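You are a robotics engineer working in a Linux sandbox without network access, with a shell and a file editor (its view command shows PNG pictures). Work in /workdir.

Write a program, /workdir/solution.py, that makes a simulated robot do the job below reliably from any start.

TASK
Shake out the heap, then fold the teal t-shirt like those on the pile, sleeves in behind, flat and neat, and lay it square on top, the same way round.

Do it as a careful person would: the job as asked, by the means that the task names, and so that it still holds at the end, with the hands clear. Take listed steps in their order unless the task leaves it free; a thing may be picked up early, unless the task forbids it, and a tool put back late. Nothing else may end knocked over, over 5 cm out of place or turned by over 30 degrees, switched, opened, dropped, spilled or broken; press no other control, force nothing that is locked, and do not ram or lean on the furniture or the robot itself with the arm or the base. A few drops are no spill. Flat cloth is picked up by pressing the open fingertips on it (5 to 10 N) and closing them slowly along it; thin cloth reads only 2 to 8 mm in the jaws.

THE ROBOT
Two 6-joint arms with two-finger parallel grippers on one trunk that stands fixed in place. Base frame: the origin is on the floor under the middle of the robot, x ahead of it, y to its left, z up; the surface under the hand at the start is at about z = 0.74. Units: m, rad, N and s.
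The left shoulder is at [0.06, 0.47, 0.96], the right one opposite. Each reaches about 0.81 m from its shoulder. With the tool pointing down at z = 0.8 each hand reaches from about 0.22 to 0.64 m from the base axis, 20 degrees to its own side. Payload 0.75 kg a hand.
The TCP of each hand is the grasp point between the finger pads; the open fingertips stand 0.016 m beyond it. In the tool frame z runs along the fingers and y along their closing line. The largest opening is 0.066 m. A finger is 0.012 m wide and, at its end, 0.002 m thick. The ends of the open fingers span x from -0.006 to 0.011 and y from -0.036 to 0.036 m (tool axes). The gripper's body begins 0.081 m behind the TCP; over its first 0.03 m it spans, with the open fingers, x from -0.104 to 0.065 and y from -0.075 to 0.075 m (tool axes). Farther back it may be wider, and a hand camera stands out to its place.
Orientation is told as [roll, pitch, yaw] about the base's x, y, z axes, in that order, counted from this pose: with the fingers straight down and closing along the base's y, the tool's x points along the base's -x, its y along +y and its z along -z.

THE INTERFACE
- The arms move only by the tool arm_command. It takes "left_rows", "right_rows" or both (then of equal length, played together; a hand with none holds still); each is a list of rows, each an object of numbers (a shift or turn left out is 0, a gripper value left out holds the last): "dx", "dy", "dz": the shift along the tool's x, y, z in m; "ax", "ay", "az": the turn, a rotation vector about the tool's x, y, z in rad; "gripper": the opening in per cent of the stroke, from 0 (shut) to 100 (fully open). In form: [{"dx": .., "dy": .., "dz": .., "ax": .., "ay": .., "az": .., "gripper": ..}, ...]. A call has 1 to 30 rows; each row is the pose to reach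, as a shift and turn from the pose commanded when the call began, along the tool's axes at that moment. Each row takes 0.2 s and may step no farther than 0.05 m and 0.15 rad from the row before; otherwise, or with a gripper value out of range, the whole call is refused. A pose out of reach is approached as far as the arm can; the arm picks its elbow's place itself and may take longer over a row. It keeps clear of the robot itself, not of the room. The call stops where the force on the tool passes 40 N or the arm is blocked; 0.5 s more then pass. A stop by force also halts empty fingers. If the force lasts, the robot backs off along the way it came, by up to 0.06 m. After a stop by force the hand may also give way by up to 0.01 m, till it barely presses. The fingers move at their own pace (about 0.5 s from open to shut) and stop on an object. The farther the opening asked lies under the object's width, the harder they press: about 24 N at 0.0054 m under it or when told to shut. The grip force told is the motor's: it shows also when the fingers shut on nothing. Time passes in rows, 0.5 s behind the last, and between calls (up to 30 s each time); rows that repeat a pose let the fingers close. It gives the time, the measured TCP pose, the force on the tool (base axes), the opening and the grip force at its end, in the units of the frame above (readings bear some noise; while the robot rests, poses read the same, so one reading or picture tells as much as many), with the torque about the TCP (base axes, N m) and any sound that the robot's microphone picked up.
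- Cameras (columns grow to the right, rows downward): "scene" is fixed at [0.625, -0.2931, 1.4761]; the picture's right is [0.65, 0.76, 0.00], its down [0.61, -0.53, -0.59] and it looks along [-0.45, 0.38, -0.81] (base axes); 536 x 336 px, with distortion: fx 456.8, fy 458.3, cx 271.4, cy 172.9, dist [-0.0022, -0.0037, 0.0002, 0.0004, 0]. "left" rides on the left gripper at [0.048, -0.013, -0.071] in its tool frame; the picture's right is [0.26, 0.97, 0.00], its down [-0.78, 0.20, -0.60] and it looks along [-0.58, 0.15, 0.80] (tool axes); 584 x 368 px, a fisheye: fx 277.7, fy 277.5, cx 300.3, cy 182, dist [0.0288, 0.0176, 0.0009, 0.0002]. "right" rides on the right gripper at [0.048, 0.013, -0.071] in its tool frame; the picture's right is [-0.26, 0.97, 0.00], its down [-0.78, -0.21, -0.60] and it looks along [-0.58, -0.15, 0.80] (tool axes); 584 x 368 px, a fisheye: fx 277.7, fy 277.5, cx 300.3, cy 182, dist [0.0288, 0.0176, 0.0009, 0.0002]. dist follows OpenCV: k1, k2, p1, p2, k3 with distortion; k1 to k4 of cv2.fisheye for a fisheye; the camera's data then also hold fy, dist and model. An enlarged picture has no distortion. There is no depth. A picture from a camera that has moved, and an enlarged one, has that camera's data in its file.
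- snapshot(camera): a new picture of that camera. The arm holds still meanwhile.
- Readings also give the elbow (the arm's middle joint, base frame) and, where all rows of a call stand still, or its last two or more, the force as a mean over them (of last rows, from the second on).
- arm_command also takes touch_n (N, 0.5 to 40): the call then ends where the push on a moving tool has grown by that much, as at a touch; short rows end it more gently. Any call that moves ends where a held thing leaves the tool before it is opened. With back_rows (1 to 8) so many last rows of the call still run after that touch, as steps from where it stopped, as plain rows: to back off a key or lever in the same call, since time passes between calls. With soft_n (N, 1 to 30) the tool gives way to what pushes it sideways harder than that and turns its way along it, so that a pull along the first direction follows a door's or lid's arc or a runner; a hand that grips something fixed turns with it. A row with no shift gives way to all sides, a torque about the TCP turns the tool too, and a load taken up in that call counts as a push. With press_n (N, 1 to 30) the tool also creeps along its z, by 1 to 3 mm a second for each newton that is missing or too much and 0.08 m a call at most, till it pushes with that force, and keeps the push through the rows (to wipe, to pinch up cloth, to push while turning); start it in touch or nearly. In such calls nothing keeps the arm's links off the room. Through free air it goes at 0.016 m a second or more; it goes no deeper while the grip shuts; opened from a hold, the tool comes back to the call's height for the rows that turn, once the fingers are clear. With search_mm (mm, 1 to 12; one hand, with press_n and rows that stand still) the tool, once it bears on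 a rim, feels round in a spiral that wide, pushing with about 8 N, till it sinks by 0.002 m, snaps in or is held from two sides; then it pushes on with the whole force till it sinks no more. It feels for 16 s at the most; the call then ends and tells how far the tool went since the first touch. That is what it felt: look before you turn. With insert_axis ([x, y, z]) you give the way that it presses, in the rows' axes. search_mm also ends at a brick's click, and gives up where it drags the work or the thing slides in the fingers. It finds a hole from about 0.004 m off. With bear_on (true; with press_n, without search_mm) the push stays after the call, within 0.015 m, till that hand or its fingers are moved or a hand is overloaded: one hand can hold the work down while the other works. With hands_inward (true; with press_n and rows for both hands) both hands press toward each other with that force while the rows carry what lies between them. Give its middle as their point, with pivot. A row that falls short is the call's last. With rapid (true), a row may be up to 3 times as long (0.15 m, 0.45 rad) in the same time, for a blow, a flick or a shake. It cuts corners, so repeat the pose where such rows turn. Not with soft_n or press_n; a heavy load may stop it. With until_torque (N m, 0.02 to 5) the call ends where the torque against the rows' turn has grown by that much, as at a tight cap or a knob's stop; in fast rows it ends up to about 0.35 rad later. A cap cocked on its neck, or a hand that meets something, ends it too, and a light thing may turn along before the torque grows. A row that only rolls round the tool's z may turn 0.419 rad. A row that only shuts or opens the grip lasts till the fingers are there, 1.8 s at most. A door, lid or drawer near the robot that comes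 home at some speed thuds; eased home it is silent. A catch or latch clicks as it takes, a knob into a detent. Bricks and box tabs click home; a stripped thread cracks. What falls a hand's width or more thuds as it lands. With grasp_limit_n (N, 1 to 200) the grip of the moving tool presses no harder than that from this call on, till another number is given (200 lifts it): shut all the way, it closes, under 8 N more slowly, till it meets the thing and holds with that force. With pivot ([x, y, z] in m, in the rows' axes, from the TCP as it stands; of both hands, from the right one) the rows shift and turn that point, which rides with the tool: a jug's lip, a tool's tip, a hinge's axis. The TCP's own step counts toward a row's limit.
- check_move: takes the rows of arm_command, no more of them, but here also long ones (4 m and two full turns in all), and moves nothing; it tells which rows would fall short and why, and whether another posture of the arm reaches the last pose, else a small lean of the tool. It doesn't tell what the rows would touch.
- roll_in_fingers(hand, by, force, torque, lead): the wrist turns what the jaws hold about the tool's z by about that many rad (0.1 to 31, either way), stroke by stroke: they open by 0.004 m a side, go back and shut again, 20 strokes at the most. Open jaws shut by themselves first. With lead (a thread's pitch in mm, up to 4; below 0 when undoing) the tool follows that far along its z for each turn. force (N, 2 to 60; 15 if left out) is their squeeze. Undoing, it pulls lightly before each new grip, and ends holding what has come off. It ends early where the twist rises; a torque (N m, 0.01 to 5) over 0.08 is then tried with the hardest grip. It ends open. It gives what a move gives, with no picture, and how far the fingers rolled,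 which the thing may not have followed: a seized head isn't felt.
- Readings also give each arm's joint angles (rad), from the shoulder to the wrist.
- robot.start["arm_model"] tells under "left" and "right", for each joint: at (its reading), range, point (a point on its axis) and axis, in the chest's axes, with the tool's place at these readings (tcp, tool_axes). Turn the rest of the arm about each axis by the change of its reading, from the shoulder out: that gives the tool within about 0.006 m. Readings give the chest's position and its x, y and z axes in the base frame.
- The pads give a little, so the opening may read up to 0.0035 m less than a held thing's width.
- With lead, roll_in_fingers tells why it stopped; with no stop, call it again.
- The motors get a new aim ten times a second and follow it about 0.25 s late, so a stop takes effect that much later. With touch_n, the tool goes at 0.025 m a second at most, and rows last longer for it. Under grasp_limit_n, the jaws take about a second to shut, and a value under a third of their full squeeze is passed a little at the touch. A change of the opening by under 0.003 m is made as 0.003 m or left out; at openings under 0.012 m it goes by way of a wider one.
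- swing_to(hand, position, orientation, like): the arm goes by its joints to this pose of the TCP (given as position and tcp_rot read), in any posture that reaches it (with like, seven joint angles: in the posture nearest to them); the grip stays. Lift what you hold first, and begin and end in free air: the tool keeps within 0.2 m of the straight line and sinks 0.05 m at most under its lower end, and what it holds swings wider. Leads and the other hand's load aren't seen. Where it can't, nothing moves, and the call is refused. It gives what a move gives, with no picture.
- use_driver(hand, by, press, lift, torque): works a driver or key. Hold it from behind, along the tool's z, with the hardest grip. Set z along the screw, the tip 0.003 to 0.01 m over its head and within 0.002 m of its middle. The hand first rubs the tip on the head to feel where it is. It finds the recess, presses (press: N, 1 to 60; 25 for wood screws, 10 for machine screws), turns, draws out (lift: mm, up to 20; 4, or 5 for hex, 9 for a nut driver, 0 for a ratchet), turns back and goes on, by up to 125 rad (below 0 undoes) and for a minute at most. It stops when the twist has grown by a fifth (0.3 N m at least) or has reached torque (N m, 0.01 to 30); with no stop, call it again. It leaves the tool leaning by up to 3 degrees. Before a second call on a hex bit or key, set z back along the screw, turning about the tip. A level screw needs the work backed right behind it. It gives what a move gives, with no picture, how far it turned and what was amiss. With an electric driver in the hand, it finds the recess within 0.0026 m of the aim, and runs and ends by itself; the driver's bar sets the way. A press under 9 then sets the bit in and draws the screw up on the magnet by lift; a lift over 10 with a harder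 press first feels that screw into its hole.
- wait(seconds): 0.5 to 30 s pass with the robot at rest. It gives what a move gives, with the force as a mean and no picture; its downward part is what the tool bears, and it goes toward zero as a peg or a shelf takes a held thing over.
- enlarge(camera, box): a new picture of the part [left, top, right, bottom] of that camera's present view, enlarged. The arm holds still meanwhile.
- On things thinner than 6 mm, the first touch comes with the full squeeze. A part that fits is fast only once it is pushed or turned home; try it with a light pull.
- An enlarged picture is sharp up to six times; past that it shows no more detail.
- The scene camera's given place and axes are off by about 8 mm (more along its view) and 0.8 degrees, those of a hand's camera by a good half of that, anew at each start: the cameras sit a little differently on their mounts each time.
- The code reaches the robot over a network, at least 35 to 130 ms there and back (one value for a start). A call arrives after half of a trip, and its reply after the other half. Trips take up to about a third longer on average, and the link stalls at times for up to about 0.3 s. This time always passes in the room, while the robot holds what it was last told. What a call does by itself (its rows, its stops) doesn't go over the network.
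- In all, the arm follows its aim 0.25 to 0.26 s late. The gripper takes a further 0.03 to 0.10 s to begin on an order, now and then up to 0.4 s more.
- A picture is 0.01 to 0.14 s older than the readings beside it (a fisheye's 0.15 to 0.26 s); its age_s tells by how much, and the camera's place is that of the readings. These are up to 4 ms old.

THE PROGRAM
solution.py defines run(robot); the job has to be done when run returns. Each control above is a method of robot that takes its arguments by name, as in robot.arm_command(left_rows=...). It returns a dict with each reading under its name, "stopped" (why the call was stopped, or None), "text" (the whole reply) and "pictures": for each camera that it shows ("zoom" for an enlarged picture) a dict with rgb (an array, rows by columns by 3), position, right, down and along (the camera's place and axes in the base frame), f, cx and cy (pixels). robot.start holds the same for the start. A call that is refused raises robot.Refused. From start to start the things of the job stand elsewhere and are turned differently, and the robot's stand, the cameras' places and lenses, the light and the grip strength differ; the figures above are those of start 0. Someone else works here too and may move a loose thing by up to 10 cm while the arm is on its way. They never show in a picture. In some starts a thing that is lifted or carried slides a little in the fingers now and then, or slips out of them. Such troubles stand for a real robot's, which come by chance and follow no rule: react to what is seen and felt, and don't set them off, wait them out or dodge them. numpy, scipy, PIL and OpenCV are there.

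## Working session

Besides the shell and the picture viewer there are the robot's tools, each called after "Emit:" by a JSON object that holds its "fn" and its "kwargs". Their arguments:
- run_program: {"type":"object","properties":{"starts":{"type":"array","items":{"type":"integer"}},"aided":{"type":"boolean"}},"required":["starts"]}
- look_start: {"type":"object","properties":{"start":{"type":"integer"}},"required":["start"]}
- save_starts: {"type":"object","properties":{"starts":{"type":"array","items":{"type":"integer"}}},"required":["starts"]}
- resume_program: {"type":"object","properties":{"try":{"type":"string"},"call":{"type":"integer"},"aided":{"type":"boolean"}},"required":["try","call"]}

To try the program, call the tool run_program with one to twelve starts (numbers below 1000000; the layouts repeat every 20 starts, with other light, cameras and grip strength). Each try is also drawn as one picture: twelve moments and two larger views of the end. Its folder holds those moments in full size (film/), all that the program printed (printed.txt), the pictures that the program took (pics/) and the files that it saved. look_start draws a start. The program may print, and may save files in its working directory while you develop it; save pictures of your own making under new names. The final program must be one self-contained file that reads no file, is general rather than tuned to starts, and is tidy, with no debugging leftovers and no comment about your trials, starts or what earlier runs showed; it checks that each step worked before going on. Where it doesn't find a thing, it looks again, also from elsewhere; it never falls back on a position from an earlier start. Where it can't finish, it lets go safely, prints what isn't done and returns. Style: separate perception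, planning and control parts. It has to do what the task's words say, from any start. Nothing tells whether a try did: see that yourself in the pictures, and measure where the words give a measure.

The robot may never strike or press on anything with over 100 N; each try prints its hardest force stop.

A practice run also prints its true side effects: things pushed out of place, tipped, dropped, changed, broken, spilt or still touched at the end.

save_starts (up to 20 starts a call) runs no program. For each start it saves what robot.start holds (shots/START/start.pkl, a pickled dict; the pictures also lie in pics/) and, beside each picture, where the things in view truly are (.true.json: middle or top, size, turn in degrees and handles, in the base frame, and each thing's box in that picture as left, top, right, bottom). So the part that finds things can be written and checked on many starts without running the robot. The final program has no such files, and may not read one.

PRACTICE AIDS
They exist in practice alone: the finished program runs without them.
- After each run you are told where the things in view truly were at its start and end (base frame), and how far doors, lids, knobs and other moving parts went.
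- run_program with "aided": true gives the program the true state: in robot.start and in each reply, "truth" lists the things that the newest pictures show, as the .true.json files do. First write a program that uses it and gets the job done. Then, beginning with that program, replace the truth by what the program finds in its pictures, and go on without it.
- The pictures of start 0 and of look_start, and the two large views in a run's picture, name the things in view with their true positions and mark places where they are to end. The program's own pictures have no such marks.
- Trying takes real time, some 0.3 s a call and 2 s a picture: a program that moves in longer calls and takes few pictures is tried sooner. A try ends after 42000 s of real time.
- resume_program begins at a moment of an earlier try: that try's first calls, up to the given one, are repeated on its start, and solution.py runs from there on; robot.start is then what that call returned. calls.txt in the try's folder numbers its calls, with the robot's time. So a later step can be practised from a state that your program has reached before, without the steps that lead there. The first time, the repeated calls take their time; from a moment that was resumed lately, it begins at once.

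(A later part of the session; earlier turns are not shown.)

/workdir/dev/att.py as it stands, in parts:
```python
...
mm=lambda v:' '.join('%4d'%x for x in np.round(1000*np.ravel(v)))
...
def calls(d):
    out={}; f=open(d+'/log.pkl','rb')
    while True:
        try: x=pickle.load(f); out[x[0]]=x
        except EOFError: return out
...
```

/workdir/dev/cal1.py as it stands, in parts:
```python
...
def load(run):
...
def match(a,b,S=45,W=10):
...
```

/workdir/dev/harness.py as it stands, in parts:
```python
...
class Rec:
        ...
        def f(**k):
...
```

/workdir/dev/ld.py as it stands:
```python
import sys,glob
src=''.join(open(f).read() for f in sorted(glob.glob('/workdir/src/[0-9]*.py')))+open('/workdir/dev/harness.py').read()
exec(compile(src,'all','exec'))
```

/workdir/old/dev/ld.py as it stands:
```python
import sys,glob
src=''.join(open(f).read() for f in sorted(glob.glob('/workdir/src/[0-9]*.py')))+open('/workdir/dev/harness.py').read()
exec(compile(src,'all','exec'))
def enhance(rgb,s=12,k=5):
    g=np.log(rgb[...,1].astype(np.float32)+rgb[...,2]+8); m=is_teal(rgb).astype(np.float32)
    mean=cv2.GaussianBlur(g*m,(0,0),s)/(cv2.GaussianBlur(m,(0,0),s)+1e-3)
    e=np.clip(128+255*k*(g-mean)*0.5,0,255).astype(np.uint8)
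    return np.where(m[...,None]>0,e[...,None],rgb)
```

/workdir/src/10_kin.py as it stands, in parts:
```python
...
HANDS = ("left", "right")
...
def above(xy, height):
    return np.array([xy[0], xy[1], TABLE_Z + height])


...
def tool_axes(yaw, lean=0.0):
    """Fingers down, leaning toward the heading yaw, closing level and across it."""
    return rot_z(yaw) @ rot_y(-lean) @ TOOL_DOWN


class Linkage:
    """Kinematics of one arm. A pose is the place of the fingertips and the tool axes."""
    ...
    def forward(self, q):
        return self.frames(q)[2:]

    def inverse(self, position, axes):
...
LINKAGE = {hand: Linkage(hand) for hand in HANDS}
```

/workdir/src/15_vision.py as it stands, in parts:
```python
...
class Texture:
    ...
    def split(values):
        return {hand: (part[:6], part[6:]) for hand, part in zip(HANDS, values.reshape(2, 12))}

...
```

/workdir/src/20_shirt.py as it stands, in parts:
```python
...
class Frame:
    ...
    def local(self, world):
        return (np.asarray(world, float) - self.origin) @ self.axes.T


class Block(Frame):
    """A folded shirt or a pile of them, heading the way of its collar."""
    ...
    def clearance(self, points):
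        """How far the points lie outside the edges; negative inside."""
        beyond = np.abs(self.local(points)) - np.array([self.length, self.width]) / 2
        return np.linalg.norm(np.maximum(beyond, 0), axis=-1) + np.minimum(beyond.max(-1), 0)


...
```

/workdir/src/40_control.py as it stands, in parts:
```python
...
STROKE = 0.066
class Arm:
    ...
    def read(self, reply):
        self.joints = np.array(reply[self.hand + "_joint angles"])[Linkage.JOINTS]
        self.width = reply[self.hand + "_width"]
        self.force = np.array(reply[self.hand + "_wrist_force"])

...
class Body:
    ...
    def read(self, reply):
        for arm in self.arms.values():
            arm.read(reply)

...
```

View /workdir/m.png

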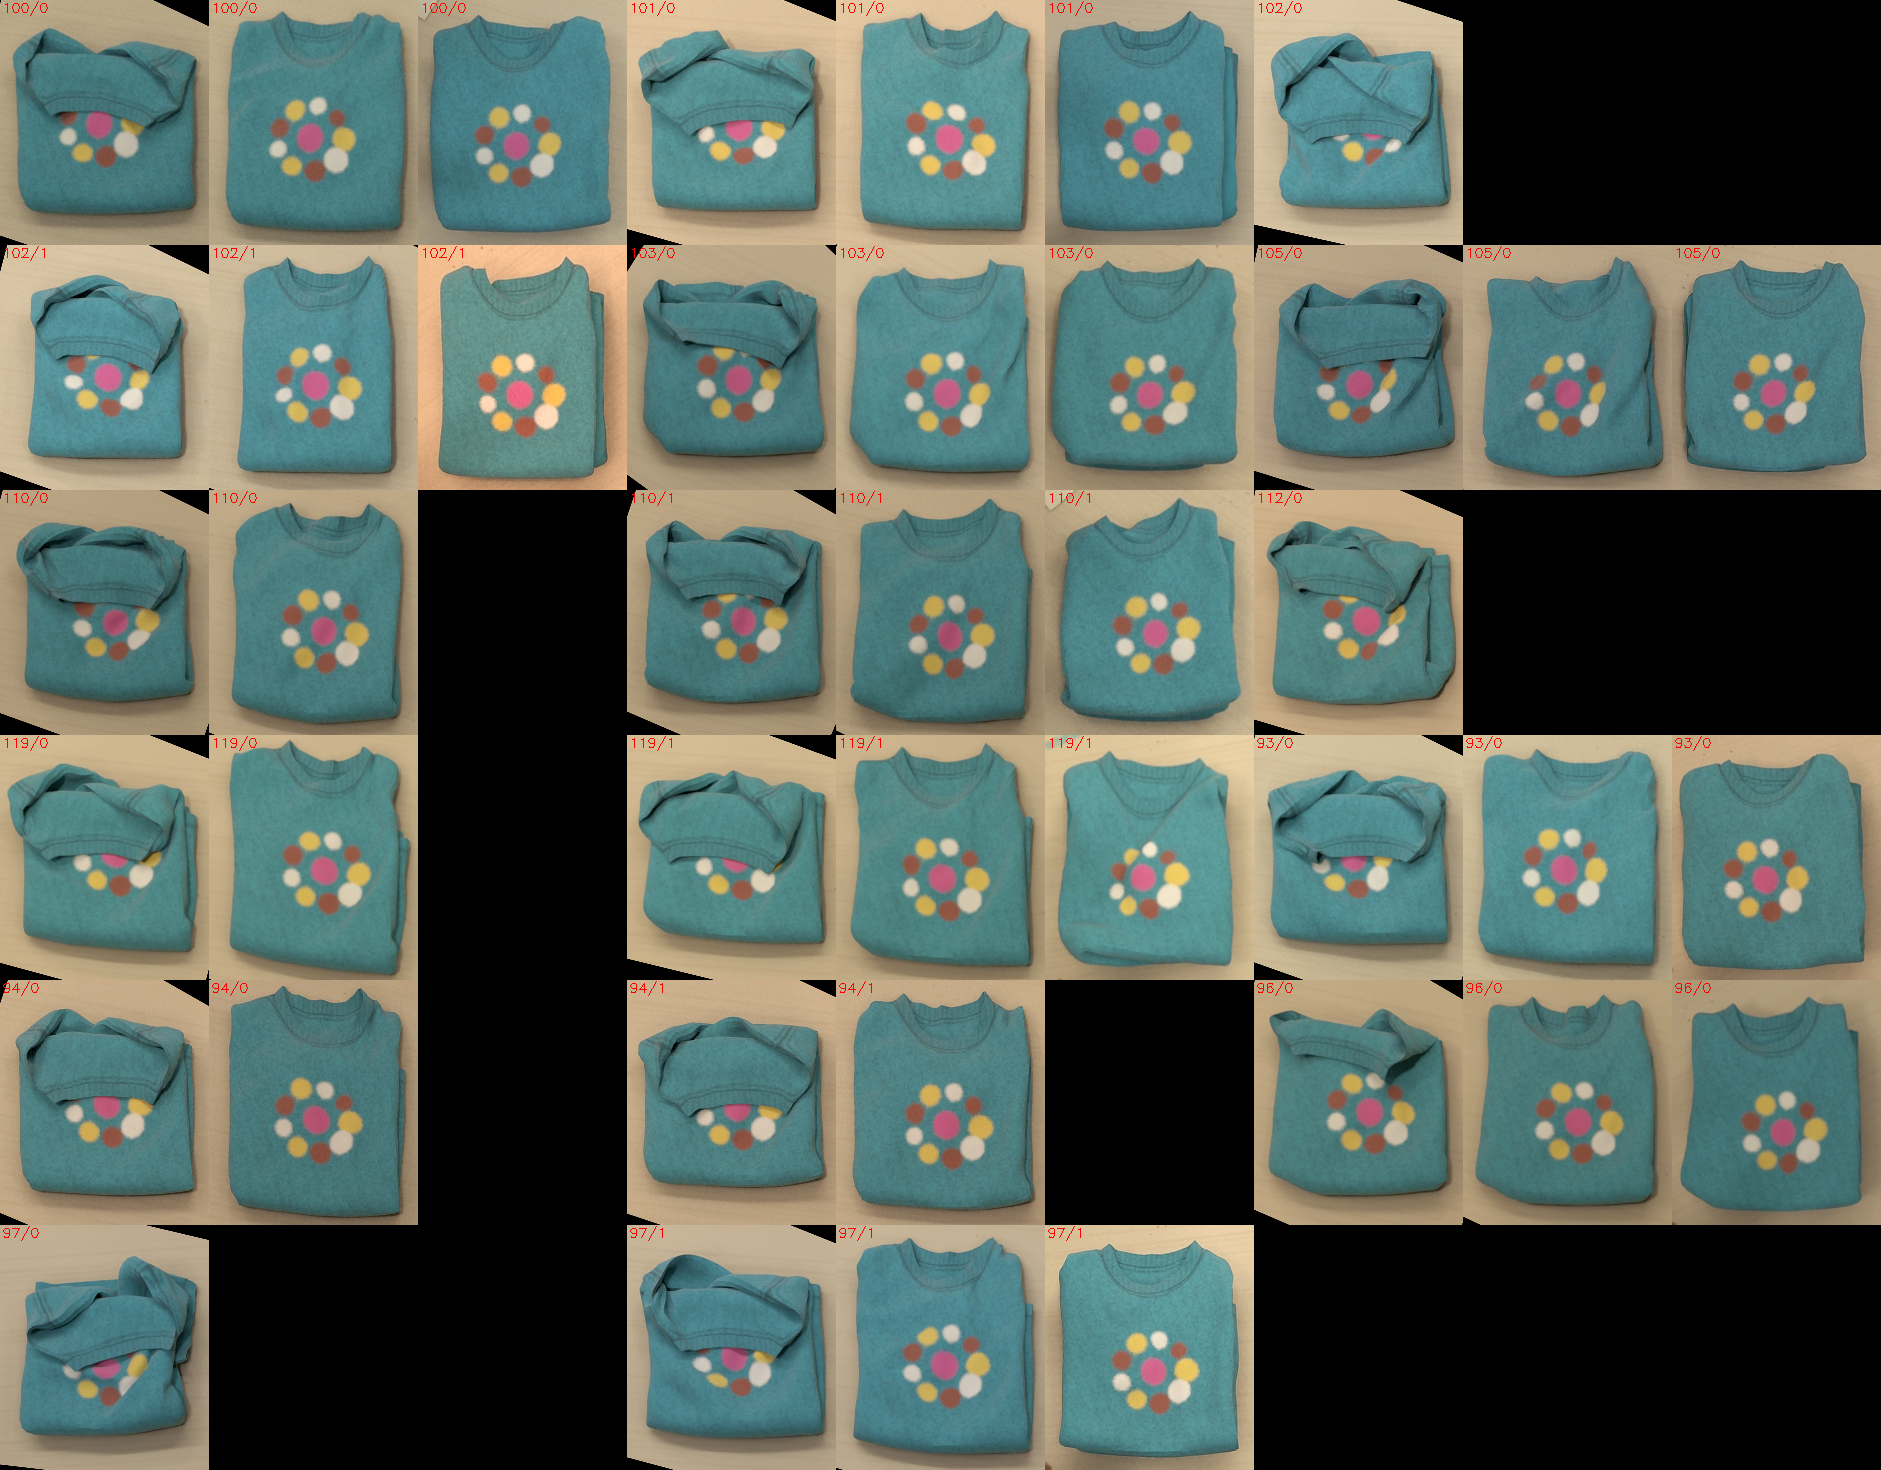

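```bash
cd /workdir && grep -h "# CAL" runs/060_start*/log.txt | cut -c13-; python3 - <<'E'
exec(open('/workdir/dev/att.py').read())
C=calls('/workdir/runs/060_start94')
for n in range(481,486): print(n,C[n][3].get('left_joint angles'),C[n][3]['left_tcp_rot'],[{k:round(v,3) for k,v in r.items()} for r in C[n][2]['left_rows'][-2:]] if n>482 else '')
E
grep -E "# (LOOK|PACKET|PUSH|clamped)" runs/060_start105/log.txt | tail -16 | cut -c1-220; sed -n '/^class Stitching/,/^class [A-R]/p' src/20_shirt.py | head -60; grep -B12 "has shifted" runs/060_start112/log.txt | grep "#" | cut -c1-250; sed -n '/^def follow_collar/,/^def [a-e]/p' src/20_shirt.py | head -40
```

```text
 [[0.0, -0.001, 0.001, -0.018, 0.004, 0.038], [-0.002, 0.003, -0.006, 0.021, -0.015, 0.003]]
 [[0.019, 0.01, -0.009, -0.086, -0.02, 0.015], [-0.004, 0.006, -0.013, 0.031, -0.034, -0.063]]
 [[0.026, 0.013, -0.014, -0.08, -0.032, -0.037], [0.011, 0.009, -0.014, -0.038, -0.022, -0.002]]
 [[-0.02, -0.004, -0.006, 0.088, -0.001, -0.015], [-0.012, 0.004, -0.003, 0.007, 0.026, -0.034]]
 [[-0.005, -0.001, 0.002, 0.011, 0.012, -0.004], [-0.016, -0.001, 0.001, 0.049, 0.007, -0.063]]
 [[0.018, 0.001, 0.009, -0.062, 0.005, -0.012], [0.002, 0.002, -0.005, 0.002, 0.027, -0.054]]
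 [[-0.002, 0.0, -0.006, 0.029, -0.009, 0.066], [-0.006, 0.004, -0.003, -0.007, 0.022, 0.04]]
 [[-0.028, -0.005, 0.006, 0.078, 0.003, -0.02], [-0.001, 0.004, -0.003, 0.01, -0.001, -0.021]]
 [[-0.007, -0.004, 0.0, 0.03, 0.001, 0.033], [0.017, 0.004, 0.001, -0.06, -0.005, -0.036]]
 [[0.003, 0.001, -0.003, -0.045, 0.037, -0.004], [0.003, 0.002, -0.008, 0.023, -0.017, -0.033]]
 [[-0.016, -0.004, 0.013, 0.015, 0.006, 0.01], [0.003, 0.005, -0.008, 0.018, -0.006, 0.018]]
 [[-0.019, -0.003, 0.003, 0.051, 0.014, -0.006], [-0.0, 0.005, -0.006, 0.013, -0.0, 0.028]]
481 [0.658, 1.023, 0.0, 0.7, 0.342, 0.892, 0.972] [-0.609, 0.01, 0.456] 
482 [0.658, 1.138, 0.0, 0.74, 0.382, 0.757, 0.911] [-0.597, 0.016, 0.463] 
483 [0.658, 1.143, 0.0, 0.738, 0.394, 0.733, 0.899] [-0.618, 0.007, 0.464] [{'dx': -0.001, 'dy': 0.003, 'dz': 0.006, 'ax': 0.005, 'ay': -0.003, 'az': 0.001}]
484 [0.661, 1.173, 0.0, 0.693, 0.391, 0.681, 0.918] [-0.67, -0.015, 0.494] [{'dx': 0.001, 'dy': -0.015, 'dz': 0.004, 'ax': 0.041, 'ay': -0.025, 'az': -0.008}, {'dx': 0.003, 'dy': -0.022, 'dz': 0.017, 'ax': 0.134, 'ay': -0.083, 'az': -0.005}]
485 [0.661, 1.173, 0.0, 0.703, 0.389, 0.684, 0.92] [-0.658, -0.013, 0.492] [{'gripper': 60.606}]
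  # LOOK 296 area 0.0316 pile [0.466, 0.288, 5.972, 0.212, 0.174, 0.038] truth [0.23, 0.8, [0.524, -0.07, 0.77]] [([0.472, 0.29], -83.0), ([0.486, 0.29], -90.0)] rss 219
  # PACKET [0.513, -0.05, 7.489, 0.185, 0.178] fill 0.96 out 0.006 print 0.0 collar [0.318, 0.022] crease 12.6 share 0.674 wmax 0.188 overhang 0.344
  # LOOK 303 area 0.0369 pile [0.465, 0.289, 6.442, 0.212, 0.174, 0.038] truth [0.28, 0.781, [0.641, -0.044, 0.742]] [([0.472, 0.29], -83.0), ([0.486, 0.29], -90.0)] rss 219
  # PACKET [0.535, -0.044, 8.595, 0.227, 0.175] fill 0.925 out 0.006 print 0.001 collar [0.338, 0.003] crease 0.7 share 0.883 wmax 0.185 overhang 0.346
  # PUSH left [0.011, -0.099, -0.995] [0.452, 0.412] [0.465, 0.292] [0.011, -0.099]
  # LOOK 317 area 0.0366 pile [0.482, 0.196, 7.918, 0.212, 0.174, 0.038] truth [0.28, 0.781, [0.641, -0.044, 0.742]] [([0.488, 0.194], -82.0), ([0.505, 0.207], -86.0)] rss 219
  # PACKET [0.534, -0.044, 8.556, 0.226, 0.175] fill 0.926 out 0.006 print 0.001 collar [0.358, 0.003] crease 0.8 share 0.888 wmax 0.185 overhang 0.249
  # PUSH left [0.197, 0.027, -0.98] [0.623, 0.216] [0.583, 0.21] [-0.02, -0.003]
  # LOOK 328 area 0.0369 pile [0.452, 0.185, 11.353, 0.212, 0.174, 0.038] truth [0.28, 0.781, [0.641, -0.044, 0.742]] [([0.458, 0.183], -79.0), ([0.475, 0.199], -82.0)] rss 219
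  # PACKET [0.535, -0.044, 8.665, 0.227, 0.176] fill 0.925 out 0.005 print 0.001 collar [0.363, 0.002] crease 0.7 share 0.881 wmax 0.185 overhang 0.248
  # clamped True [0.0083, 0.0069]
  # LOOK 355 area 0.0393 pile [0.452, 0.185, 11.353, 0.212, 0.174, 0.038] truth [0.3, 0.814, [0.563, 0.193, 0.783]] [([0.453, 0.192], -77.0), ([0.473, 0.202], -82.0)] rss 219
  # PACKET [0.447, 0.185, 12.45, 0.219, 0.186] fill 0.961 out 0.005 print 0.003 collar [0.588, 0.005] crease 0.7 share 0.936 wmax 0.195 overhang 0.008
  # PUSH left [0.29, 0.058, -0.955] [0.313, 0.157] [0.365, 0.167] [0.033, 0.007]
  # LOOK 366 area 0.0393 pile [0.485, 0.191, 11.353, 0.212, 0.174, 0.038] truth [0.3, 0.814, [0.596, 0.194, 0.783]] [([0.486, 0.194], -78.0), ([0.49, 0.206], -81.0)] rss 219
  # PACKET [0.477, 0.187, 11.274, 0.221, 0.185] fill 0.959 out 0.006 print 0.003 collar [0.602, 0.005] crease 0.7 share 0.939 wmax 0.194 overhang 0.011
class Stitching:
    """How much each spot of the cloth looks like a seam, for each way that it may run."""

    WAYS = 12

    def __init__(self, views, cloth, height=0.005):
        self.grid = cloth.grid
        inner = (cloth.depth > 0.003).astype(np.float32)
        rows, columns = self.grid.step * np.mgrid[-22:23, -22:23]
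        strength = np.zeros((self.WAYS, *self.grid.shape), np.float32)
        for view in views:
            colours, detail = view.plan(self.grid, height)
            valid = inner * cv2.erode((is_teal(colours) & (detail > 0)).astype(np.uint8), np.ones((5, 5), np.uint8))
            if valid.sum() < 1000:
                continue
            shade = np.log(colours[..., 1:].sum(-1, dtype=np.float32) + 8)
            mean = cv2.GaussianBlur(shade * valid, (0, 0), 2.5) / (cv2.GaussianBlur(valid, (0, 0), 2.5) + 1e-3)
            relief = np.clip(shade - mean, -0.05, 0.05) * valid
            waves = []
            for way in map(direction, np.arange(self.WAYS) * np.pi / self.WAYS):
                along, across = rows * way[0] + columns * way[1], columns * way[0] - rows * way[1]
                kernel = np.exp(-(along / 0.011) ** 2 - (across / 0.006) ** 2 + 2j * np.pi * across / 0.0055)
                waves.append(np.hypot(*(cv2.filter2D(relief, -1, part) for part in (kernel.real, kernel.imag))))
            strength = np.maximum(strength, waves / np.median(np.array(waves)[:, valid > 0]))
        self.seam = np.array([cv2.dilate(np.clip((s - 3) / 3, 0, 1), self.grid.disc(0.005)) for s in strength])

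    def along(self, curves):
        """The share of each curve (its points along the last axis but one) that follows a seam."""
        steps = np.gradient(curves, axis=-2)
        ways = np.round(np.arctan2(steps[..., 1], steps[..., 0]) * self.WAYS / np.pi).astype(int) % self.WAYS
        cells = np.clip(np.round(self.grid.cells(curves)).astype(int), 0, np.array(self.grid.shape) - 1)
        return self.seam[ways, cells[..., 0], cells[..., 1]].mean(-1)


def fit_pattern(pattern, pieces):
    """Lays the pattern on each piece: a function that carries other points along, turns, misfits."""
    model, data = pattern @ [1, 1j], pieces @ [1, 1j]
    middle, middles = model.mean(), data.mean(1, keepdims=True)
    turns = np.exp(1j * np.angle((data - middles) @ np.conj(model - middle)))[:, None]

    def carry(points):
        moved = middles + turns * (points @ [1, 1j] - middle)
        return np.stack([moved.real, moved.imag], -1)

    return carry, np.angle(turns[:, 0]), np.sqrt(np.mean(np.sum((carry(pattern) - pieces) ** 2, -1), 1))


class Yoke(Frame):
    """The stretch of the outline that looks most like the collar between both shoulders."""

    def __init__(self, cloth, stitching):
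        outline, count = cloth.outline, len(cloth.outline)
        half = resample(np.vstack([NECKLINE, SHOULDER[1:]]), cloth.STEP)

        def fit(indices):
            pattern = half[np.abs(indices)] * np.stack([np.ones(len(indices)), np.sign(indices)], 1)
            return fit_pattern(pattern, outline[(np.arange(count)[:, None] + indices) % count])

        carry, angles, misfit = fit(np.arange(-40, 41))
        back, front = (np.mean([stitching.along(carry(resample(on_side(collar, side), 0.004))) for side in SIDES], 0)
  # pinched [([0.584, 0.106, 0.746], [-0.4, -0.3, 10.8], 0.0022)]
  # LOOK 204 area 0.0993 pile [0.452, 0.289, -4.225, 0.209, 0.173, 0.04] truth [0.7, 0.775, [0.276, -0.061, 0.744]] [([0.452, 0.291], -93.0), ([0.458, 0.288], -96.0)] rss 218
  # TROUBLE <run_path>.Trouble: the shirt has shifted
def follow_collar(cloth, frame):
    """The flat shirt's frame, turned about the hem to where the peaks of the collar now lie."""
    pattern = both_sides(NECKLINE, 0.004)
    fits = [cloth.fit(pattern, Frame(frame.world([0, shift]), frame.angle)) for shift in np.linspace(-0.03, 0.03, 7)]
    ahead, left = min(fits, key=lambda fit: np.abs(cloth.gaps(fit, pattern)).mean()).local(cloth.outline).T
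    neck = np.mean([cloth.outline[np.argmax(np.where(np.abs(left - 0.052 * side) < 0.018, ahead, -1))]
                    for side in SIDES], 0)
    if np.linalg.norm(neck - frame.origin) > 0.06:
        raise Trouble("the shirt has shifted")
    return Frame(neck, heading(neck - frame.world(HEM[0])))


class Shirt:
    """What one look tells of the unfolded shirt; laid_to is where its collar was laid to point, if it was."""

    def __init__(self, views, cloth, laid_to=None):
        stitching = Stitching(views, cloth)
        as_laid = laid_to is not None and cloth.area > 0.092
        self.cloth, self.yoke, self.hem_corners = cloth, Yoke(cloth, stitching), find_hem(cloth, stitching)
        self.flat = Flat(cloth, stitching, [laid_to] if as_laid else np.arange(12) * np.pi / 6)
        self.lies_flat = as_laid or (cloth.area > 0.105 and self.flat.met["sides"] > 0.7 and self.flat.seams > 0.3)
        self.shows_hem = self.lies_flat and 0.19 < self.flat.hem_width < 0.33
        self.shows_yoke = cloth.area > 0.055 and self.yoke.score > 1.75
        self.frame = self.flat if self.lies_flat else self.yoke
        on_chest = np.sum(np.linalg.norm(cloth.printed - self.frame.world(CHEST), axis=1) < 0.07)
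        self.face_up = on_chest * cloth.grid.step ** 2 > 0.0012 or (
            not self.lies_flat and self.yoke.front_collar > self.yoke.back_collar)

    def hem_is_straight(self):
        met = self.flat.met
        return self.shows_hem and self.flat.hem_width > 0.255 and min(met["hem"], met["sides"]) > 0.85

    def is_smooth(self, edges=0.85, shoulders=0.7):
        """Whether it lies face down with its collar out, its edges in place and no sleeve on its back."""
        met, yoke = self.flat.met, self.yoke
        flipped = any(self.sleeve_out(side) < 0.03 and yoke.terms["armhole", side] < 0.4 for side in SIDES)
        return (self.shows_hem and not self.face_up and self.flat.hem_width > 0.245 and not flipped
                and self.shows_yoke and np.linalg.norm(yoke.origin - self.flat.origin) < 0.035
                and min(met["sides"], met["hem"]) > edges and met["shoulders"] > shoulders)
```

```bash
cd /workdir && python3 - <<'E'
exec(open('/workdir/dev/att.py').read())
K=LINKAGE['right']
for z in (-0.02,-0.008,0,0.015,0.03,0.06,0.09):
    s=''
    for r in (0.66,0.68,0.70,0.716,0.73,0.745,0.76):
        Q=[(K.inverse(above(K.shoulder[:2]+[r,0],z),tool_axes(0,l)),l) for l in np.arange(0,1.3,0.02)]
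        Q=[(q[1],q[2],l) for q,l in Q if q[2]>0.5]
        s+=' | %.3f %.2f %.2f'%min(Q) if Q else ' | -'
    print('%6.3f'%z,s)
# how often was the shoulder near its stop, or the elbow straight
import collections
for d in sorted(glob.glob('/workdir/runs/060_start*')):
    C=calls(d); s=''
    for n,c in C.items():
        if c[1]!='arm_command': continue
        for h in HANDS:
            q=c[3][h+'_joint angles']
            if h+'_rows' in c[2] and (q[1]>1.195 or q[3]<0.47): s+=f' {n}{h[0]}({q[1]:.2f},{q[3]:.2f},{np.linalg.norm(c[3][h+"_wrist_force"]):.0f}N)'
    print(d[-3:],s)
E
grep -n "lean_to_reach" src/*.py; grep -B3 -A1 "passed its limit" runs/056_start81/log.txt | cut -c1-330
```

```text
-0.020  | 0.994 1.33 0.82 | 1.049 1.24 0.86 | 1.110 1.13 0.90 | 1.164 1.04 0.94 | 1.216 0.95 0.98 | 1.281 0.83 1.02 | 1.359 0.71 1.08
-0.008  | 0.965 1.35 0.82 | 1.020 1.25 0.86 | 1.080 1.16 0.92 | 1.133 1.05 0.94 | 1.185 0.97 0.98 | 1.247 0.86 1.02 | 1.322 0.74 1.08
 0.000  | 0.946 1.37 0.84 | 1.001 1.27 0.88 | 1.060 1.17 0.92 | 1.113 1.08 0.96 | 1.164 0.98 0.98 | 1.226 0.89 1.04 | 1.299 0.76 1.08
 0.015  | 0.910 1.38 0.84 | 0.965 1.29 0.88 | 1.025 1.18 0.92 | 1.077 1.10 0.96 | 1.127 1.02 1.00 | 1.187 0.92 1.04 | 1.257 0.80 1.08
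 0.030  | 0.876 1.40 0.86 | 0.931 1.31 0.90 | 0.990 1.21 0.94 | 1.042 1.13 0.98 | 1.091 1.04 1.00 | 1.150 0.94 1.04 | 1.218 0.84 1.10
 0.060  | 0.809 1.45 0.90 | 0.865 1.34 0.92 | 0.924 1.25 0.96 | 0.975 1.17 1.00 | 1.024 1.09 1.04 | 1.081 0.99 1.06 | 1.145 0.89 1.12
 0.090  | 0.746 1.46 0.92 | 0.802 1.38 0.96 | 0.862 1.28 1.00 | 0.913 1.19 1.02 | 0.961 1.12 1.06 | 1.018 1.03 1.10 | 1.080 0.93 1.14
100  134l(1.22,0.42,1N) 134r(1.20,0.50,1N) 234l(1.22,0.39,4N) 247l(1.21,0.50,5N) 248l(1.16,0.46,2N) 248r(1.16,0.45,2N) 256r(1.18,0.45,2N) 331l(1.15,0.43,1N) 444r(1.23,0.44,2N)
101  59r(1.16,0.44,6N) 160r(1.23,0.41,1N) 161r(1.23,0.41,5N) 175r(1.22,0.47,3N) 263l(1.13,0.42,1N) 277l(1.17,0.41,5N) 285r(1.22,0.48,2N)
102  103l(1.20,0.46,3N) 103r(1.24,0.42,4N) 172r(1.11,0.46,4N) 198l(1.16,0.45,2N) 198r(1.16,0.46,2N) 206r(1.20,0.53,1N) 213r(1.22,0.75,4N) 214r(1.23,0.75,4N) 215r(1.22,0.82,1N) 285r(1.17,0.40,3N) 286r(1.20,0.55,5N) 287r(1.20,0.55,8N) 325r(1.20,0.46,1N) 444l(1.11,0.44,3N) 458l(1.15,0.46,3N) 458r(1.17,0.42,7N)
103  141l(1.20,0.46,1N) 195l(1.21,0.50,3N) 219l(1.20,0.50,3N) 233r(1.15,0.45,6N)
105  157l(1.21,0.46,1N) 157r(1.20,0.50,7N) 195l(1.21,0.46,3N) 195r(1.20,0.49,4N) 250l(1.20,0.58,10N) 275l(1.21,0.53,7N) 276l(1.19,0.41,6N) 289l(1.22,0.48,6N) 290l(1.18,0.42,6N) 290r(1.16,0.45,3N) 331l(1.20,0.61,8N) 332l(1.20,0.64,2N) 335r(1.20,0.58,3N)
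110  128r(1.20,0.59,5N) 133l(1.20,0.42,9N) 205l(1.11,0.47,7N) 219l(1.19,0.31,1N) 351l(1.19,0.36,11N) 351r(1.21,0.49,2N) 386l(1.19,0.46,6N) 468l(1.15,0.42,5N) 482l(1.17,0.39,5N) 482r(1.16,0.44,7N)
112  99r(1.22,0.48,2N) 150r(1.20,0.42,10N) 151r(1.20,0.63,7N) 301l(1.21,0.46,2N) 301r(1.20,0.41,12N) 365r(1.20,0.59,12N) 366r(1.21,0.58,10N) 411l(1.21,0.50,5N) 412l(1.17,0.43,3N) 412r(1.18,0.33,6N) 420r(1.21,0.41,9N)
119  138l(1.23,0.43,3N) 195l(1.20,0.57,11N) 196l(1.20,0.57,12N) 223l(1.16,0.35,5N) 238l(1.20,0.38,4N) 238r(1.20,0.36,1N) 246r(1.20,0.43,5N) 253r(1.19,0.47,3N) 320r(1.20,0.51,2N) 359r(1.22,0.45,6N) 407r(1.21,0.60,5N) 408r(1.21,0.61,9N) 410r(1.21,0.61,9N) 411l(1.20,0.47,6N) 411r(1.24,0.40,5N) 412l(1.21,0.44,6N) 412r(1.24,0.41,3N) 426l(1.24,0.42,5N) 476r(1.20,0.69,5N) 479l(1.21,0.34,2N) 480l(1.23,0.50,7N) 481l(1.22,0.52,8N) 482l(1.20,0.69,2N) 506l(1.18,0.33,2N) 520l(1.23,0.32,5N) 520r(1.15,0.46,7N)
t93  99r(1.22,0.48,8N) 133l(1.22,0.42,2N) 219l(1.22,0.54,4N) 220l(1.23,0.38,3N) 233l(1.23,0.45,6N) 234l(1.19,0.39,5N) 269l(1.20,0.64,8N) 270l(1.20,0.68,6N) 273r(1.20,0.69,7N) 308l(1.19,0.38,5N) 468l(1.23,0.30,3N) 469l(1.22,0.52,4N) 470l(1.22,0.53,12N) 471l(1.21,0.55,12N) 495l(1.22,0.45,2N) 496l(1.18,0.36,5N) 508l(1.22,0.48,6N) 509l(1.23,0.47,6N)
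t94  133l(1.18,0.47,9N) 133r(1.21,0.47,2N) 207l(1.20,0.59,7N) 222l(1.16,0.46,3N) 222r(1.19,0.39,1N) 237r(1.21,0.45,2N) 336l(1.18,0.44,10N) 438l(1.18,0.44,6N) 438r(1.15,0.45,7N)
t96  248l(1.21,0.46,4N) 248r(1.24,0.41,5N) 249l(1.20,0.62,8N) 250l(1.20,0.64,8N) 299l(1.20,0.46,1N) 354l(1.20,0.67,5N) 355l(1.19,0.45,6N) 391l(1.21,0.49,5N) 392l(1.16,0.44,6N)
t97  98r(1.21,0.51,5N) 132r(1.22,0.45,4N) 204r(1.21,0.46,6N) 274l(1.12,0.44,5N) 288l(1.18,0.42,5N) 288r(1.16,0.45,2N) 296r(1.20,0.48,2N) 303l(1.22,0.74,6N) 304l(1.23,0.73,4N) 305l(1.22,0.83,3N) 369l(1.20,0.49,3N) 424l(1.23,0.43,2N) 424r(1.22,0.45,6N) 425l(1.21,0.60,8N) 427l(1.20,0.62,10N) 493l(1.16,0.42,1N) 506l(1.20,0.51,6N) 507l(1.18,0.44,6N) 507r(1.16,0.45,2N) 522r(1.20,0.49,1N) 556l(1.20,0.66,2N)
src/10_kin.py:118:    def lean_to_reach(self, position, axes):
src/30_plan.py:423:        poses = [(tip, linkage.lean_to_reach(tip, axes)) for tip, axes in self.descent()["right"][::2]]
src/40_control.py:79:                fine[hand].append((point, LINKAGE[hand].lean_to_reach(point, axes @ rot_about(turn * share))))
src/40_control.py:157:            ends = linkage.inverse(*start), linkage.inverse(tip, linkage.lean_to_reach(tip, axes))
src/40_control.py:171:            path = [(tip, arm.linkage.lean_to_reach(tip, axes)) for tip, axes in path]
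src/45_hands.py:145:            poses[hand] = [(tip - UP * drop, LINKAGE[hand].lean_to_reach(tip - UP * drop, axes))
310 arm_command t=428.3 real=1 rapid=True | l n=6 [0.2894, 0.16, 0.8948] F=[0.0, -0.2, 1.0] w=0.0655 
311 arm_command t=429.9 real=8  | l n=5 [0.2931, 0.1641, 0.772] F=[-2.1, 1.2, 13.5] w=0.0661 
312 arm_command t=430.8 real=11  | l n=1 [0.2949, 0.164, 0.7688] F=[-10.2, 8.3, 39.8] w=0.0661 
313 arm_command t=431.9 real=12  STOP=stopped in row 3 (left hand): the force on the tool passed its limit at 46 N (the readings are from after the stop); the commanded pose is now the measured one | l n=3 [0.3012, 0.1605, 0.7706] F=[1.2, -1.4, 7.2] w=0.0655 stops so far: 1, the hardest at 46 N ; stopped in row 3 (left hand): th
  # TROUBLE <run_path>.Trouble: an arm was stopped on its way
```

```bash
cd /workdir && cat > dev/pilehist.py <<'E'
import glob,re,sys,numpy as np
for d in sorted(sum([glob.glob(f'/workdir/runs/{r}_start*') for r in sys.argv[1:]],[])):
    last=None; ev=[]; out=''; first=None
    for l in open(d+'/log.txt'):
        m=re.match(r'  # (LAY \w|HANG|STROKE|PUSH \w|STRIP|CLAMP|TAKEOFF)',l)
        if m: ev.append(m.group(1)+(l[l.rindex('['):].strip() if 'PUSH' in l else ''))
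        if '# LOOK' in l and '[([' in l:
            P=eval(l[l.index('[(['):l.index(' rss')]); v=np.array([[*p[0],p[1]] for p in P])
            if len(v)<2: continue
            if last is None: first=v; out+=f' start {v[0,:2]} {v[0,2]+90:.0f}'
            elif np.abs((v-last)*[1000,1000,2]).max()>6: out+=f"\n    {l.split()[2]} {' '.join(ev)}: {np.round((v-last)*[1000,1000,1]).astype(int).tolist()}"
            last=v; ev=[]
    print(d[-12:],out,'\n    total',np.round((last-first)*[1000,1000,1]).astype(int).tolist())
E
python3 dev/pilehist.py 060 057
```

```text
/057_start84  start [0.432 0.277] 19
    294 PUSH l[0.016, -0.048]: [[12, -35, -1], [13, -34, 0]]
    316 PUSH l[0.01, -0.028]: [[8, -19, 1], [8, -19, 1]]
    328 PUSH l[-0.047, -0.017]: [[-50, -21, 2], [-51, -23, 2]]
    390 PUSH l[0.054, 0.022]: [[62, 21, 0], [46, 18, 1]]
    402 PUSH l[-0.026, 0.064]: [[-31, 71, 2], [-25, 53, 3]] 
    total [[4, 12, 4], [-7, -9, 7]]
/057_start85  start [0.475 0.276] -4
    336 PUSH l[-0.005, -0.07]: [[-1, -62, -1], [0, -62, 0]]
    347 PUSH l[-0.001, -0.015]: [[0, -9, 0], [0, -9, 1]]
    374 CLAMP: [[3, -13, 2], [0, -1, 0]]
    387 PUSH l[0.005, 0.071]: [[9, 86, 1], [8, 69, 4]] 
    total [[11, 2, 2], [8, -3, 5]]
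/057_start86  start [0.469 0.288] -3
    237 PUSH l[-0.006, -0.09]: [[-1, -77, -1], [0, -75, 1]]
    299 PUSH l[0.007, 0.083]: [[6, 86, 2], [6, 81, 4]] 
    total [[4, 2, 0], [5, -3, 3]]
/057_start87  start [0.422 0.251] -11
    165 STROKE: [[3, 5, -4], [1, 1, 0]]
    442 PUSH l[-0.004, -0.014]: [[-5, -8, -1], [-5, -7, -1]] 
    total [[-5, -7, -6], [-5, -8, -2]]
/057_start88  start [0.437 0.271] -14
    249 PUSH l[-0.008, -0.034]: [[-7, -25, 0], [-6, -23, 0]]
    320 PUSH l[0.008, 0.03]: [[6, 27, 2], [6, 22, 3]] 
    total [[-3, -3, 2], [-1, -6, 3]]
/057_start89  start [0.392 0.261] 5
    490 PUSH l[0.003, -0.03]: [[3, -25, -1], [3, -23, 0]]
    528 PUSH l[-0.002, 0.025]: [[-1, 17, 3], [-1, 19, 4]] 
    total [[2, -9, 2], [2, -6, 4]]
/057_start90  start [0.453 0.283] 31
    250 PUSH l[0.016, -0.026]: [[15, -18, 0], [14, -17, 1]]
    264 PUSH l[-0.089, -0.056]: [[-89, -62, 3], [-90, -61, 2]]
    305 PUSH l[0.087, 0.061]: [[90, 59, -1], [82, 53, 1]]
    316 PUSH l[-0.015, 0.022]: [[-20, 33, -2], [-13, 19, 2]] 
    total [[-4, 12, 0], [-7, -6, 6]]
/057_start91  start [0.416 0.291] 13
    266 PUSH l[0.021, -0.088]: [[20, -80, 0], [20, -79, 1]]
    277 PUSH l[0.003, -0.015]: [[2, -7, 0], [3, -7, 0]]
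    318 PUSH l[-0.02, 0.087]: [[-20, 94, 0], [-20, 81, 3]] 
    total [[2, 7, 0], [3, -5, 4]]
/057_start92  start [0.446 0.287] -4 
    total [[0, 0, 0], [0, 0, 0]]
/057_start95  start [0.473 0.252] -16 
    total [[0, 2, 2], [0, 0, 0]]
/057_start98  start [0.454 0.284] 25
    477 PUSH l[0.013, -0.027]: [[13, -25, -1], [13, -22, 0]]
    490 PUSH l[-0.086, -0.041]: [[-92, -47, 3], [-93, -48, 3]]
    532 PUSH l[0.091, 0.048]: [[96, 44, -2], [84, 40, 0]]
    543 PUSH l[-0.014, 0.029]: [[-15, 26, 1], [-9, 17, 1]] 
    total [[3, 0, 2], [-5, -13, 5]]
/057_start99  start [0.475 0.303] 0
    526 PUSH l[-0.001, -0.1]: [[4, -85, -1], [4, -85, 0]]
    537 PUSH l[-0.001, -0.02]: [[-1, -7, -2], [-1, -7, -1]]
    559 PUSH l[-0.015, 0.001]: [[-25, -4, 1], [-22, -2, 2]]
    586 CLAMP: [[-6, -22, 8], [0, 0, 0]]
    599 PUSH l[0.003, 0.097]: [[3, 104, 1], [5, 108, -1]]
    610 PUSH l[0.02, -0.0]: [[23, -2, -2], [4, 0, 0]] 
    total [[-2, -17, 5], [-10, 12, -2]]
060_start100  start [0.411 0.292] 15
    274 PUSH l[0.023, -0.082]: [[22, -77, 0], [22, -77, 1]]
    316 PUSH l[-0.021, 0.078]: [[-23, 76, 3], [-19, 67, 3]] 
    total [[0, -2, 2], [4, -11, 4]]
060_start101  start [0.454 0.253] 8
    303 PUSH l[0.009, -0.069]: [[9, -59, -2], [9, -58, 0]]
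    341 CLAMP: [[1, -17, 4], [0, -2, -1]]
    353 PUSH l[-0.005, 0.064]: [[-9, 87, -1], [-8, 62, 2]] 
    total [[2, 9, -1], [3, -3, -1]]
060_start102  start [0.479 0.263] -17
    149 STROKE: [[15, 10, -14], [4, 10, -5]]
    483 PUSH l[-0.032, -0.056]: [[-30, -55, -3], [-26, -46, -7]]
    523 PUSH l[0.033, 0.049]: [[26, 44, 1], [24, 38, 0]] 
    total [[9, 2, -17], [1, 3, -13]]
060_start103  start [0.475 0.243] 25
    258 PUSH l[-0.064, -0.028]: [[-64, -35, 2], [-65, -36, 2]]
    298 PUSH l[0.065, 0.031]: [[65, 27, 0], [55, 25, 0]] 
    total [[1, -9, 1], [-9, -12, 2]]
060_start105  start [0.475 0.276] -4
    90 LAY e: [[-3, 14, 11], [1, 14, 7]]
    317 PUSH l[0.011, -0.099]: [[16, -96, 1], [19, -83, 4]]
    328 PUSH l[-0.02, -0.003]: [[-30, -11, 3], [-30, -8, 4]]
    355 CLAMP: [[-5, 9, 2], [-2, 3, 0]]
    366 PUSH l[0.033, 0.007]: [[33, 2, -1], [17, 4, 1]] 
    total [[11, -82, 16], [5, -70, 16]]
060_start110  start [0.453 0.283] 31
    513 PUSH l[0.008, -0.013]: [[7, -11, 0], [7, -9, 1]]
    526 PUSH l[-0.081, -0.05]: [[-87, -56, 2], [-88, -56, 2]]
    569 PUSH l[0.085, 0.058]: [[85, 50, -1], [77, 46, 1]] 
    total [[7, -16, 2], [-4, -18, 4]]
060_start112  start [0.446 0.287] -4
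    185 STROKE: [[6, 4, 0], [2, 2, 1]] 
    total [[6, 4, 1], [2, 2, 1]]
060_start119  start [0.475 0.304] 0
    405 STROKE: [[10, 9, -4], [3, 2, -2]]
    546 PUSH l[-0.007, -0.095]: [[-10, -84, -4], [-7, -80, -3]]
    557 PUSH l[-0.025, 0.003]: [[-36, 4, -1], [-28, 2, -1]]
    596 PUSH l[0.03, -0.005]: [[27, -7, -2], [19, -4, -1]]
    609 PUSH l[0.018, 0.089]: [[17, 84, -2], [15, 77, -1]] 
    total [[8, 6, -13], [2, -3, -8]]
/060_start93  start [0.429 0.278] -15
    265 PUSH l[-0.007, -0.024]: [[-4, -16, -1], [-2, -15, 0]] 
    total [[-1, -13, -2], [-1, -13, -1]]
/060_start94  start [0.411 0.252] 8
    469 PUSH l[0.004, -0.025]: [[2, -17, 0], [3, -14, 1]]
    502 PUSH l[-0.003, 0.02]: [[-2, 14, 2], [-1, 11, 3]] 
    total [[1, -8, 1], [3, -8, 3]]
/060_start96  start [0.426 0.275] -22
    416 PUSH l[-0.009, -0.023]: [[-7, -18, 0], [-5, -16, -1]] 
    total [[-6, -19, -1], [-5, -17, -1]]
/060_start97  start [0.477 0.297] -9
    540 PUSH l[-0.012, -0.079]: [[-10, -68, 1], [-8, -68, 1]]
    592 PUSH l[0.012, 0.074]: [[7, 72, 2], [8, 71, 4]] 
    total [[-7, 4, 3], [-1, -1, 4]]
```

```bash
cd /workdir && grep -E "# (LOOK|PACKET|PUSH|clamped)" runs/060_start101/log.txt | tail -21 | sed 's/truth.*\]\] \[(/[(/' | cut -c1-170; cat > /tmp/a.py <<'E'
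exec(open('/workdir/dev/att.py').read())
for run,n in (('060_start102',149),('060_start105',90),('060_start119',405),('060_start112',185),('057_start87',165)):
    d='/workdir/runs/'+run; C=calls(d); prev=max(k for k in [int(f.split('_')[-1][:-4]) for f in glob.glob(d+'/state_*')] if k<n)
    S=pickle.load(open(f'{d}/state_{prev}.pkl','rb')); p=Block.__new__(Block); p.__dict__.update(S['pile']); print(run,prev,n,mm([p.length/2,p.width/2]))
    for k in range(prev+1,n):
        c=C[k]
        if 'left_rows' in c[2]:
            tip,ax=LINKAGE['left'].forward(np.array(c[3]['left_joint angles'])[Linkage.JOINTS]+S['arms']['left']['offsets'])
            if p.clearance(tip[:2])<0.07 and tip[2]<0.9: print('  ',k,'tip',mm([*p.local(tip[:2]),tip[2]-0.74]),'clear',mm(p.clearance(tip[:2])),'z',(p.axes@ax[:2,2]).round(2),'y',(p.axes@ax[:2,1]).round(2),c[3]['left_width'],c[3]['left_wrist_force'])
E
python3 /tmp/a.py
```

```text
  # PUSH left [0.012, -0.099, -0.995] [0.443, 0.383] [0.454, 0.294] [0.009, -0.069]
  # LOOK 303 area 0.0379 pile [0.467, 0.202, 6.014, 0.21, 0.174, 0.036] [([0.464, 0.197], -85.0), ([0.475, 0.206], -85.0)] rss 218
  # PACKET [0.537, -0.031, 6.578, 0.228, 0.172] fill 0.968 out 0.003 print 0.009 collar [0.497, 0.016] crease 0.4 share 0.878 wmax 0.176 overhang 0.244
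  # PUSH left [0.01, -0.099, -0.995] [0.454, 0.324] [0.458, 0.289] [0.002, -0.015]
  # LOOK 314 area 0.038 pile [0.468, 0.197, 4.804, 0.21, 0.174, 0.036] [([0.464, 0.192], -86.0), ([0.476, 0.201], -86.0)] rss 218
  # PACKET [0.537, -0.031, 6.555, 0.228, 0.172] fill 0.968 out 0.003 print 0.009 collar [0.505, 0.016] crease 0.4 share 0.876 wmax 0.177 overhang 0.241
  # clamped True [0.0084, 0.0051]
  # LOOK 341 area 0.0397 pile [0.468, 0.197, 4.804, 0.21, 0.174, 0.036] [([0.465, 0.175], -82.0), ([0.476, 0.199], -87.0)] rss 218
  # PACKET [0.468, 0.192, 5.156, 0.225, 0.184] fill 0.956 out 0.004 print 0.003 collar [0.567, 0.002] crease 1.0 share 0.966 wmax 0.19 overhang 0.009
  # PUSH left [0.0, 0.0, -1.0] [0.478, 0.075] [0.471, 0.159] [-0.005, 0.064]
  # LOOK 353 area 0.0407 pile [0.462, 0.261, 4.804, 0.21, 0.174, 0.036] [([0.456, 0.262], -83.0), ([0.468, 0.261], -85.0)] rss 218
  # PACKET [0.459, 0.276, 4.546, 0.228, 0.188] fill 0.95 out 0.005 print 0.005 collar [0.571, 0.002] crease 2.0 share 0.979 wmax 0.194 overhang 0.02
  # PUSH left [0.032, -0.434, -0.9] [0.45, 0.404] [0.453, 0.364] [0.002, -0.021]
  # LOOK 364 area 0.0407 pile [0.46, 0.261, 4.194, 0.21, 0.174, 0.036] [([0.456, 0.262], -83.0), ([0.468, 0.261], -85.0)] rss 218
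  # PACKET [0.459, 0.276, 4.647, 0.228, 0.188] fill 0.947 out 0.004 print 0.005 collar [0.584, 0.002] crease 2.2 share 0.976 wmax 0.194 overhang 0.02
  # PUSH left [0.033, -0.434, -0.9] [0.45, 0.404] [0.453, 0.364] [0.002, -0.021]
  # LOOK 375 area 0.0407 pile [0.461, 0.261, 4.295, 0.21, 0.174, 0.036] [([0.456, 0.262], -83.0), ([0.468, 0.261], -85.0)] rss 218
  # PACKET [0.459, 0.276, 4.691, 0.228, 0.188] fill 0.948 out 0.004 print 0.005 collar [0.574, 0.002] crease 2.2 share 0.976 wmax 0.194 overhang 0.02
  # PUSH left [0.033, -0.434, -0.9] [0.45, 0.405] [0.453, 0.364] [0.002, -0.021]
  # LOOK 386 area 0.0407 pile [0.46, 0.261, 4.339, 0.21, 0.174, 0.036] [([0.456, 0.262], -83.0), ([0.468, 0.261], -85.0)] rss 218
  # PACKET [0.459, 0.277, 4.821, 0.228, 0.188] fill 0.948 out 0.004 print 0.005 collar [0.587, 0.002] crease 2.1 share 0.982 wmax 0.194 overhang 0.021
060_start102 136 149  105   85
   141 tip  -90  -91   17 clear    6 z [ 0.01 -0.  ] y [-0.28  0.96] 0.0023 [1.3, -2.9, -0.9]
   142 tip  -89  -94    9 clear    9 z [ 0.02 -0.01] y [-0.28  0.96] 0.0023 [-2.4, -2.6, 10.8]
   143 tip  -91  -89    2 clear    4 z [ 0.01 -0.  ] y [-0.29  0.96] 0.0359 [-1.3, -1.3, 3.5]
   144 tip  -90  -87   83 clear    3 z [0.01 0.  ] y [-0.29  0.96] 0.0359 [0.0, -0.6, -1.5]
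060_start105 73 90  106   87
   82 tip   78 -102   35 clear   15 z [ 0. -0.] y [0.53 0.85] 0.0036 [-2.9, -0.1, 0.1]
   83 tip   94 -108    6 clear   21 z [ 0.02 -0.01] y [0.54 0.84] 0.0017 [-5.9, 0.3, 4.9]
   84 tip   99 -101    5 clear   14 z [ 0.02 -0.01] y [0.53 0.85] 0.036 [0.9, -1.5, 1.1]
   85 tip   96  -92   79 clear    5 z [-0.  0.] y [0.52 0.85] 0.036 [-0.2, 0.9, -1.1]
060_start119 391 405  105   87
   396 tip -110 -105   16 clear   19 z [ 0.01 -0.  ] y [-0.04  1.  ] 0.0022 [2.3, -1.7, -2.3]
   397 tip -110 -105    7 clear   19 z [ 0.01 -0.01] y [-0.03  1.  ] 0.0022 [-2.0, -2.1, 5.5]
   399 tip -110 -104    2 clear   18 z [ 0.01 -0.  ] y [-0.03  1.  ] 0.0361 [-0.4, -0.2, 2.8]
   400 tip -110 -102   81 clear   17 z [ 0.01 -0.  ] y [-0.03  1.  ] 0.0364 [0.7, -0.1, -0.7]
060_start112 171 185  104   87
   172 tip -101 -115   62 clear   28 z [ 0.   -0.01] y [-0.18  0.98] 0.0333 [0.2, -0.3, 0.5]
   173 tip -103 -116    7 clear   29 z [ 0.01 -0.  ] y [-0.17  0.99] 0.0331 [-1.8, -1.1, 6.6]
   175 tip -102 -115    3 clear   28 z [ 0. -0.] y [-0.17  0.99] 0.0024 [-0.7, -0.2, 2.6]
   176 tip -107 -133   16 clear   47 z [0. 0.] y [-0.18  0.98] 0.0024 [-1.1, 2.0, 0.8]
   177 tip -106 -134    4 clear   47 z [0.01 0.  ] y [-0.18  0.98] 0.0024 [-2.3, 1.8, 4.5]
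   179 tip -106 -134    4 clear   48 z [0. 0.] y [-0.18  0.98] 0.0362 [-1.7, 1.9, 1.1]
   180 tip -108 -134   83 clear   47 z [ 0. -0.] y [-0.17  0.99] 0.0362 [-0.4, -0.2, -1.7]
057_start87 151 165  105   87
   156 tip  -81 -119   15 clear   32 z [ 0.   -0.01] y [-0.32  0.95] 0.003 [1.9, -2.5, -2.0]
   157 tip  -80 -119    3 clear   32 z [ 0.01 -0.01] y [-0.32  0.95] 0.003 [-0.5, -0.1, 3.0]
   158 tip  -80 -119    3 clear   33 z [ 0.01 -0.01] y [-0.32  0.95] 0.003 [-0.5, 0.6, 9.5]
   159 tip  -80 -119    2 clear   32 z [ 0.01 -0.01] y [-0.33  0.94] 0.0357 [-0.8, 1.6, 10.9]
   160 tip  -81 -116   82 clear   30 z [ 0.01 -0.01] y [-0.32  0.95] 0.036 [-1.0, -0.4, -1.9]
```

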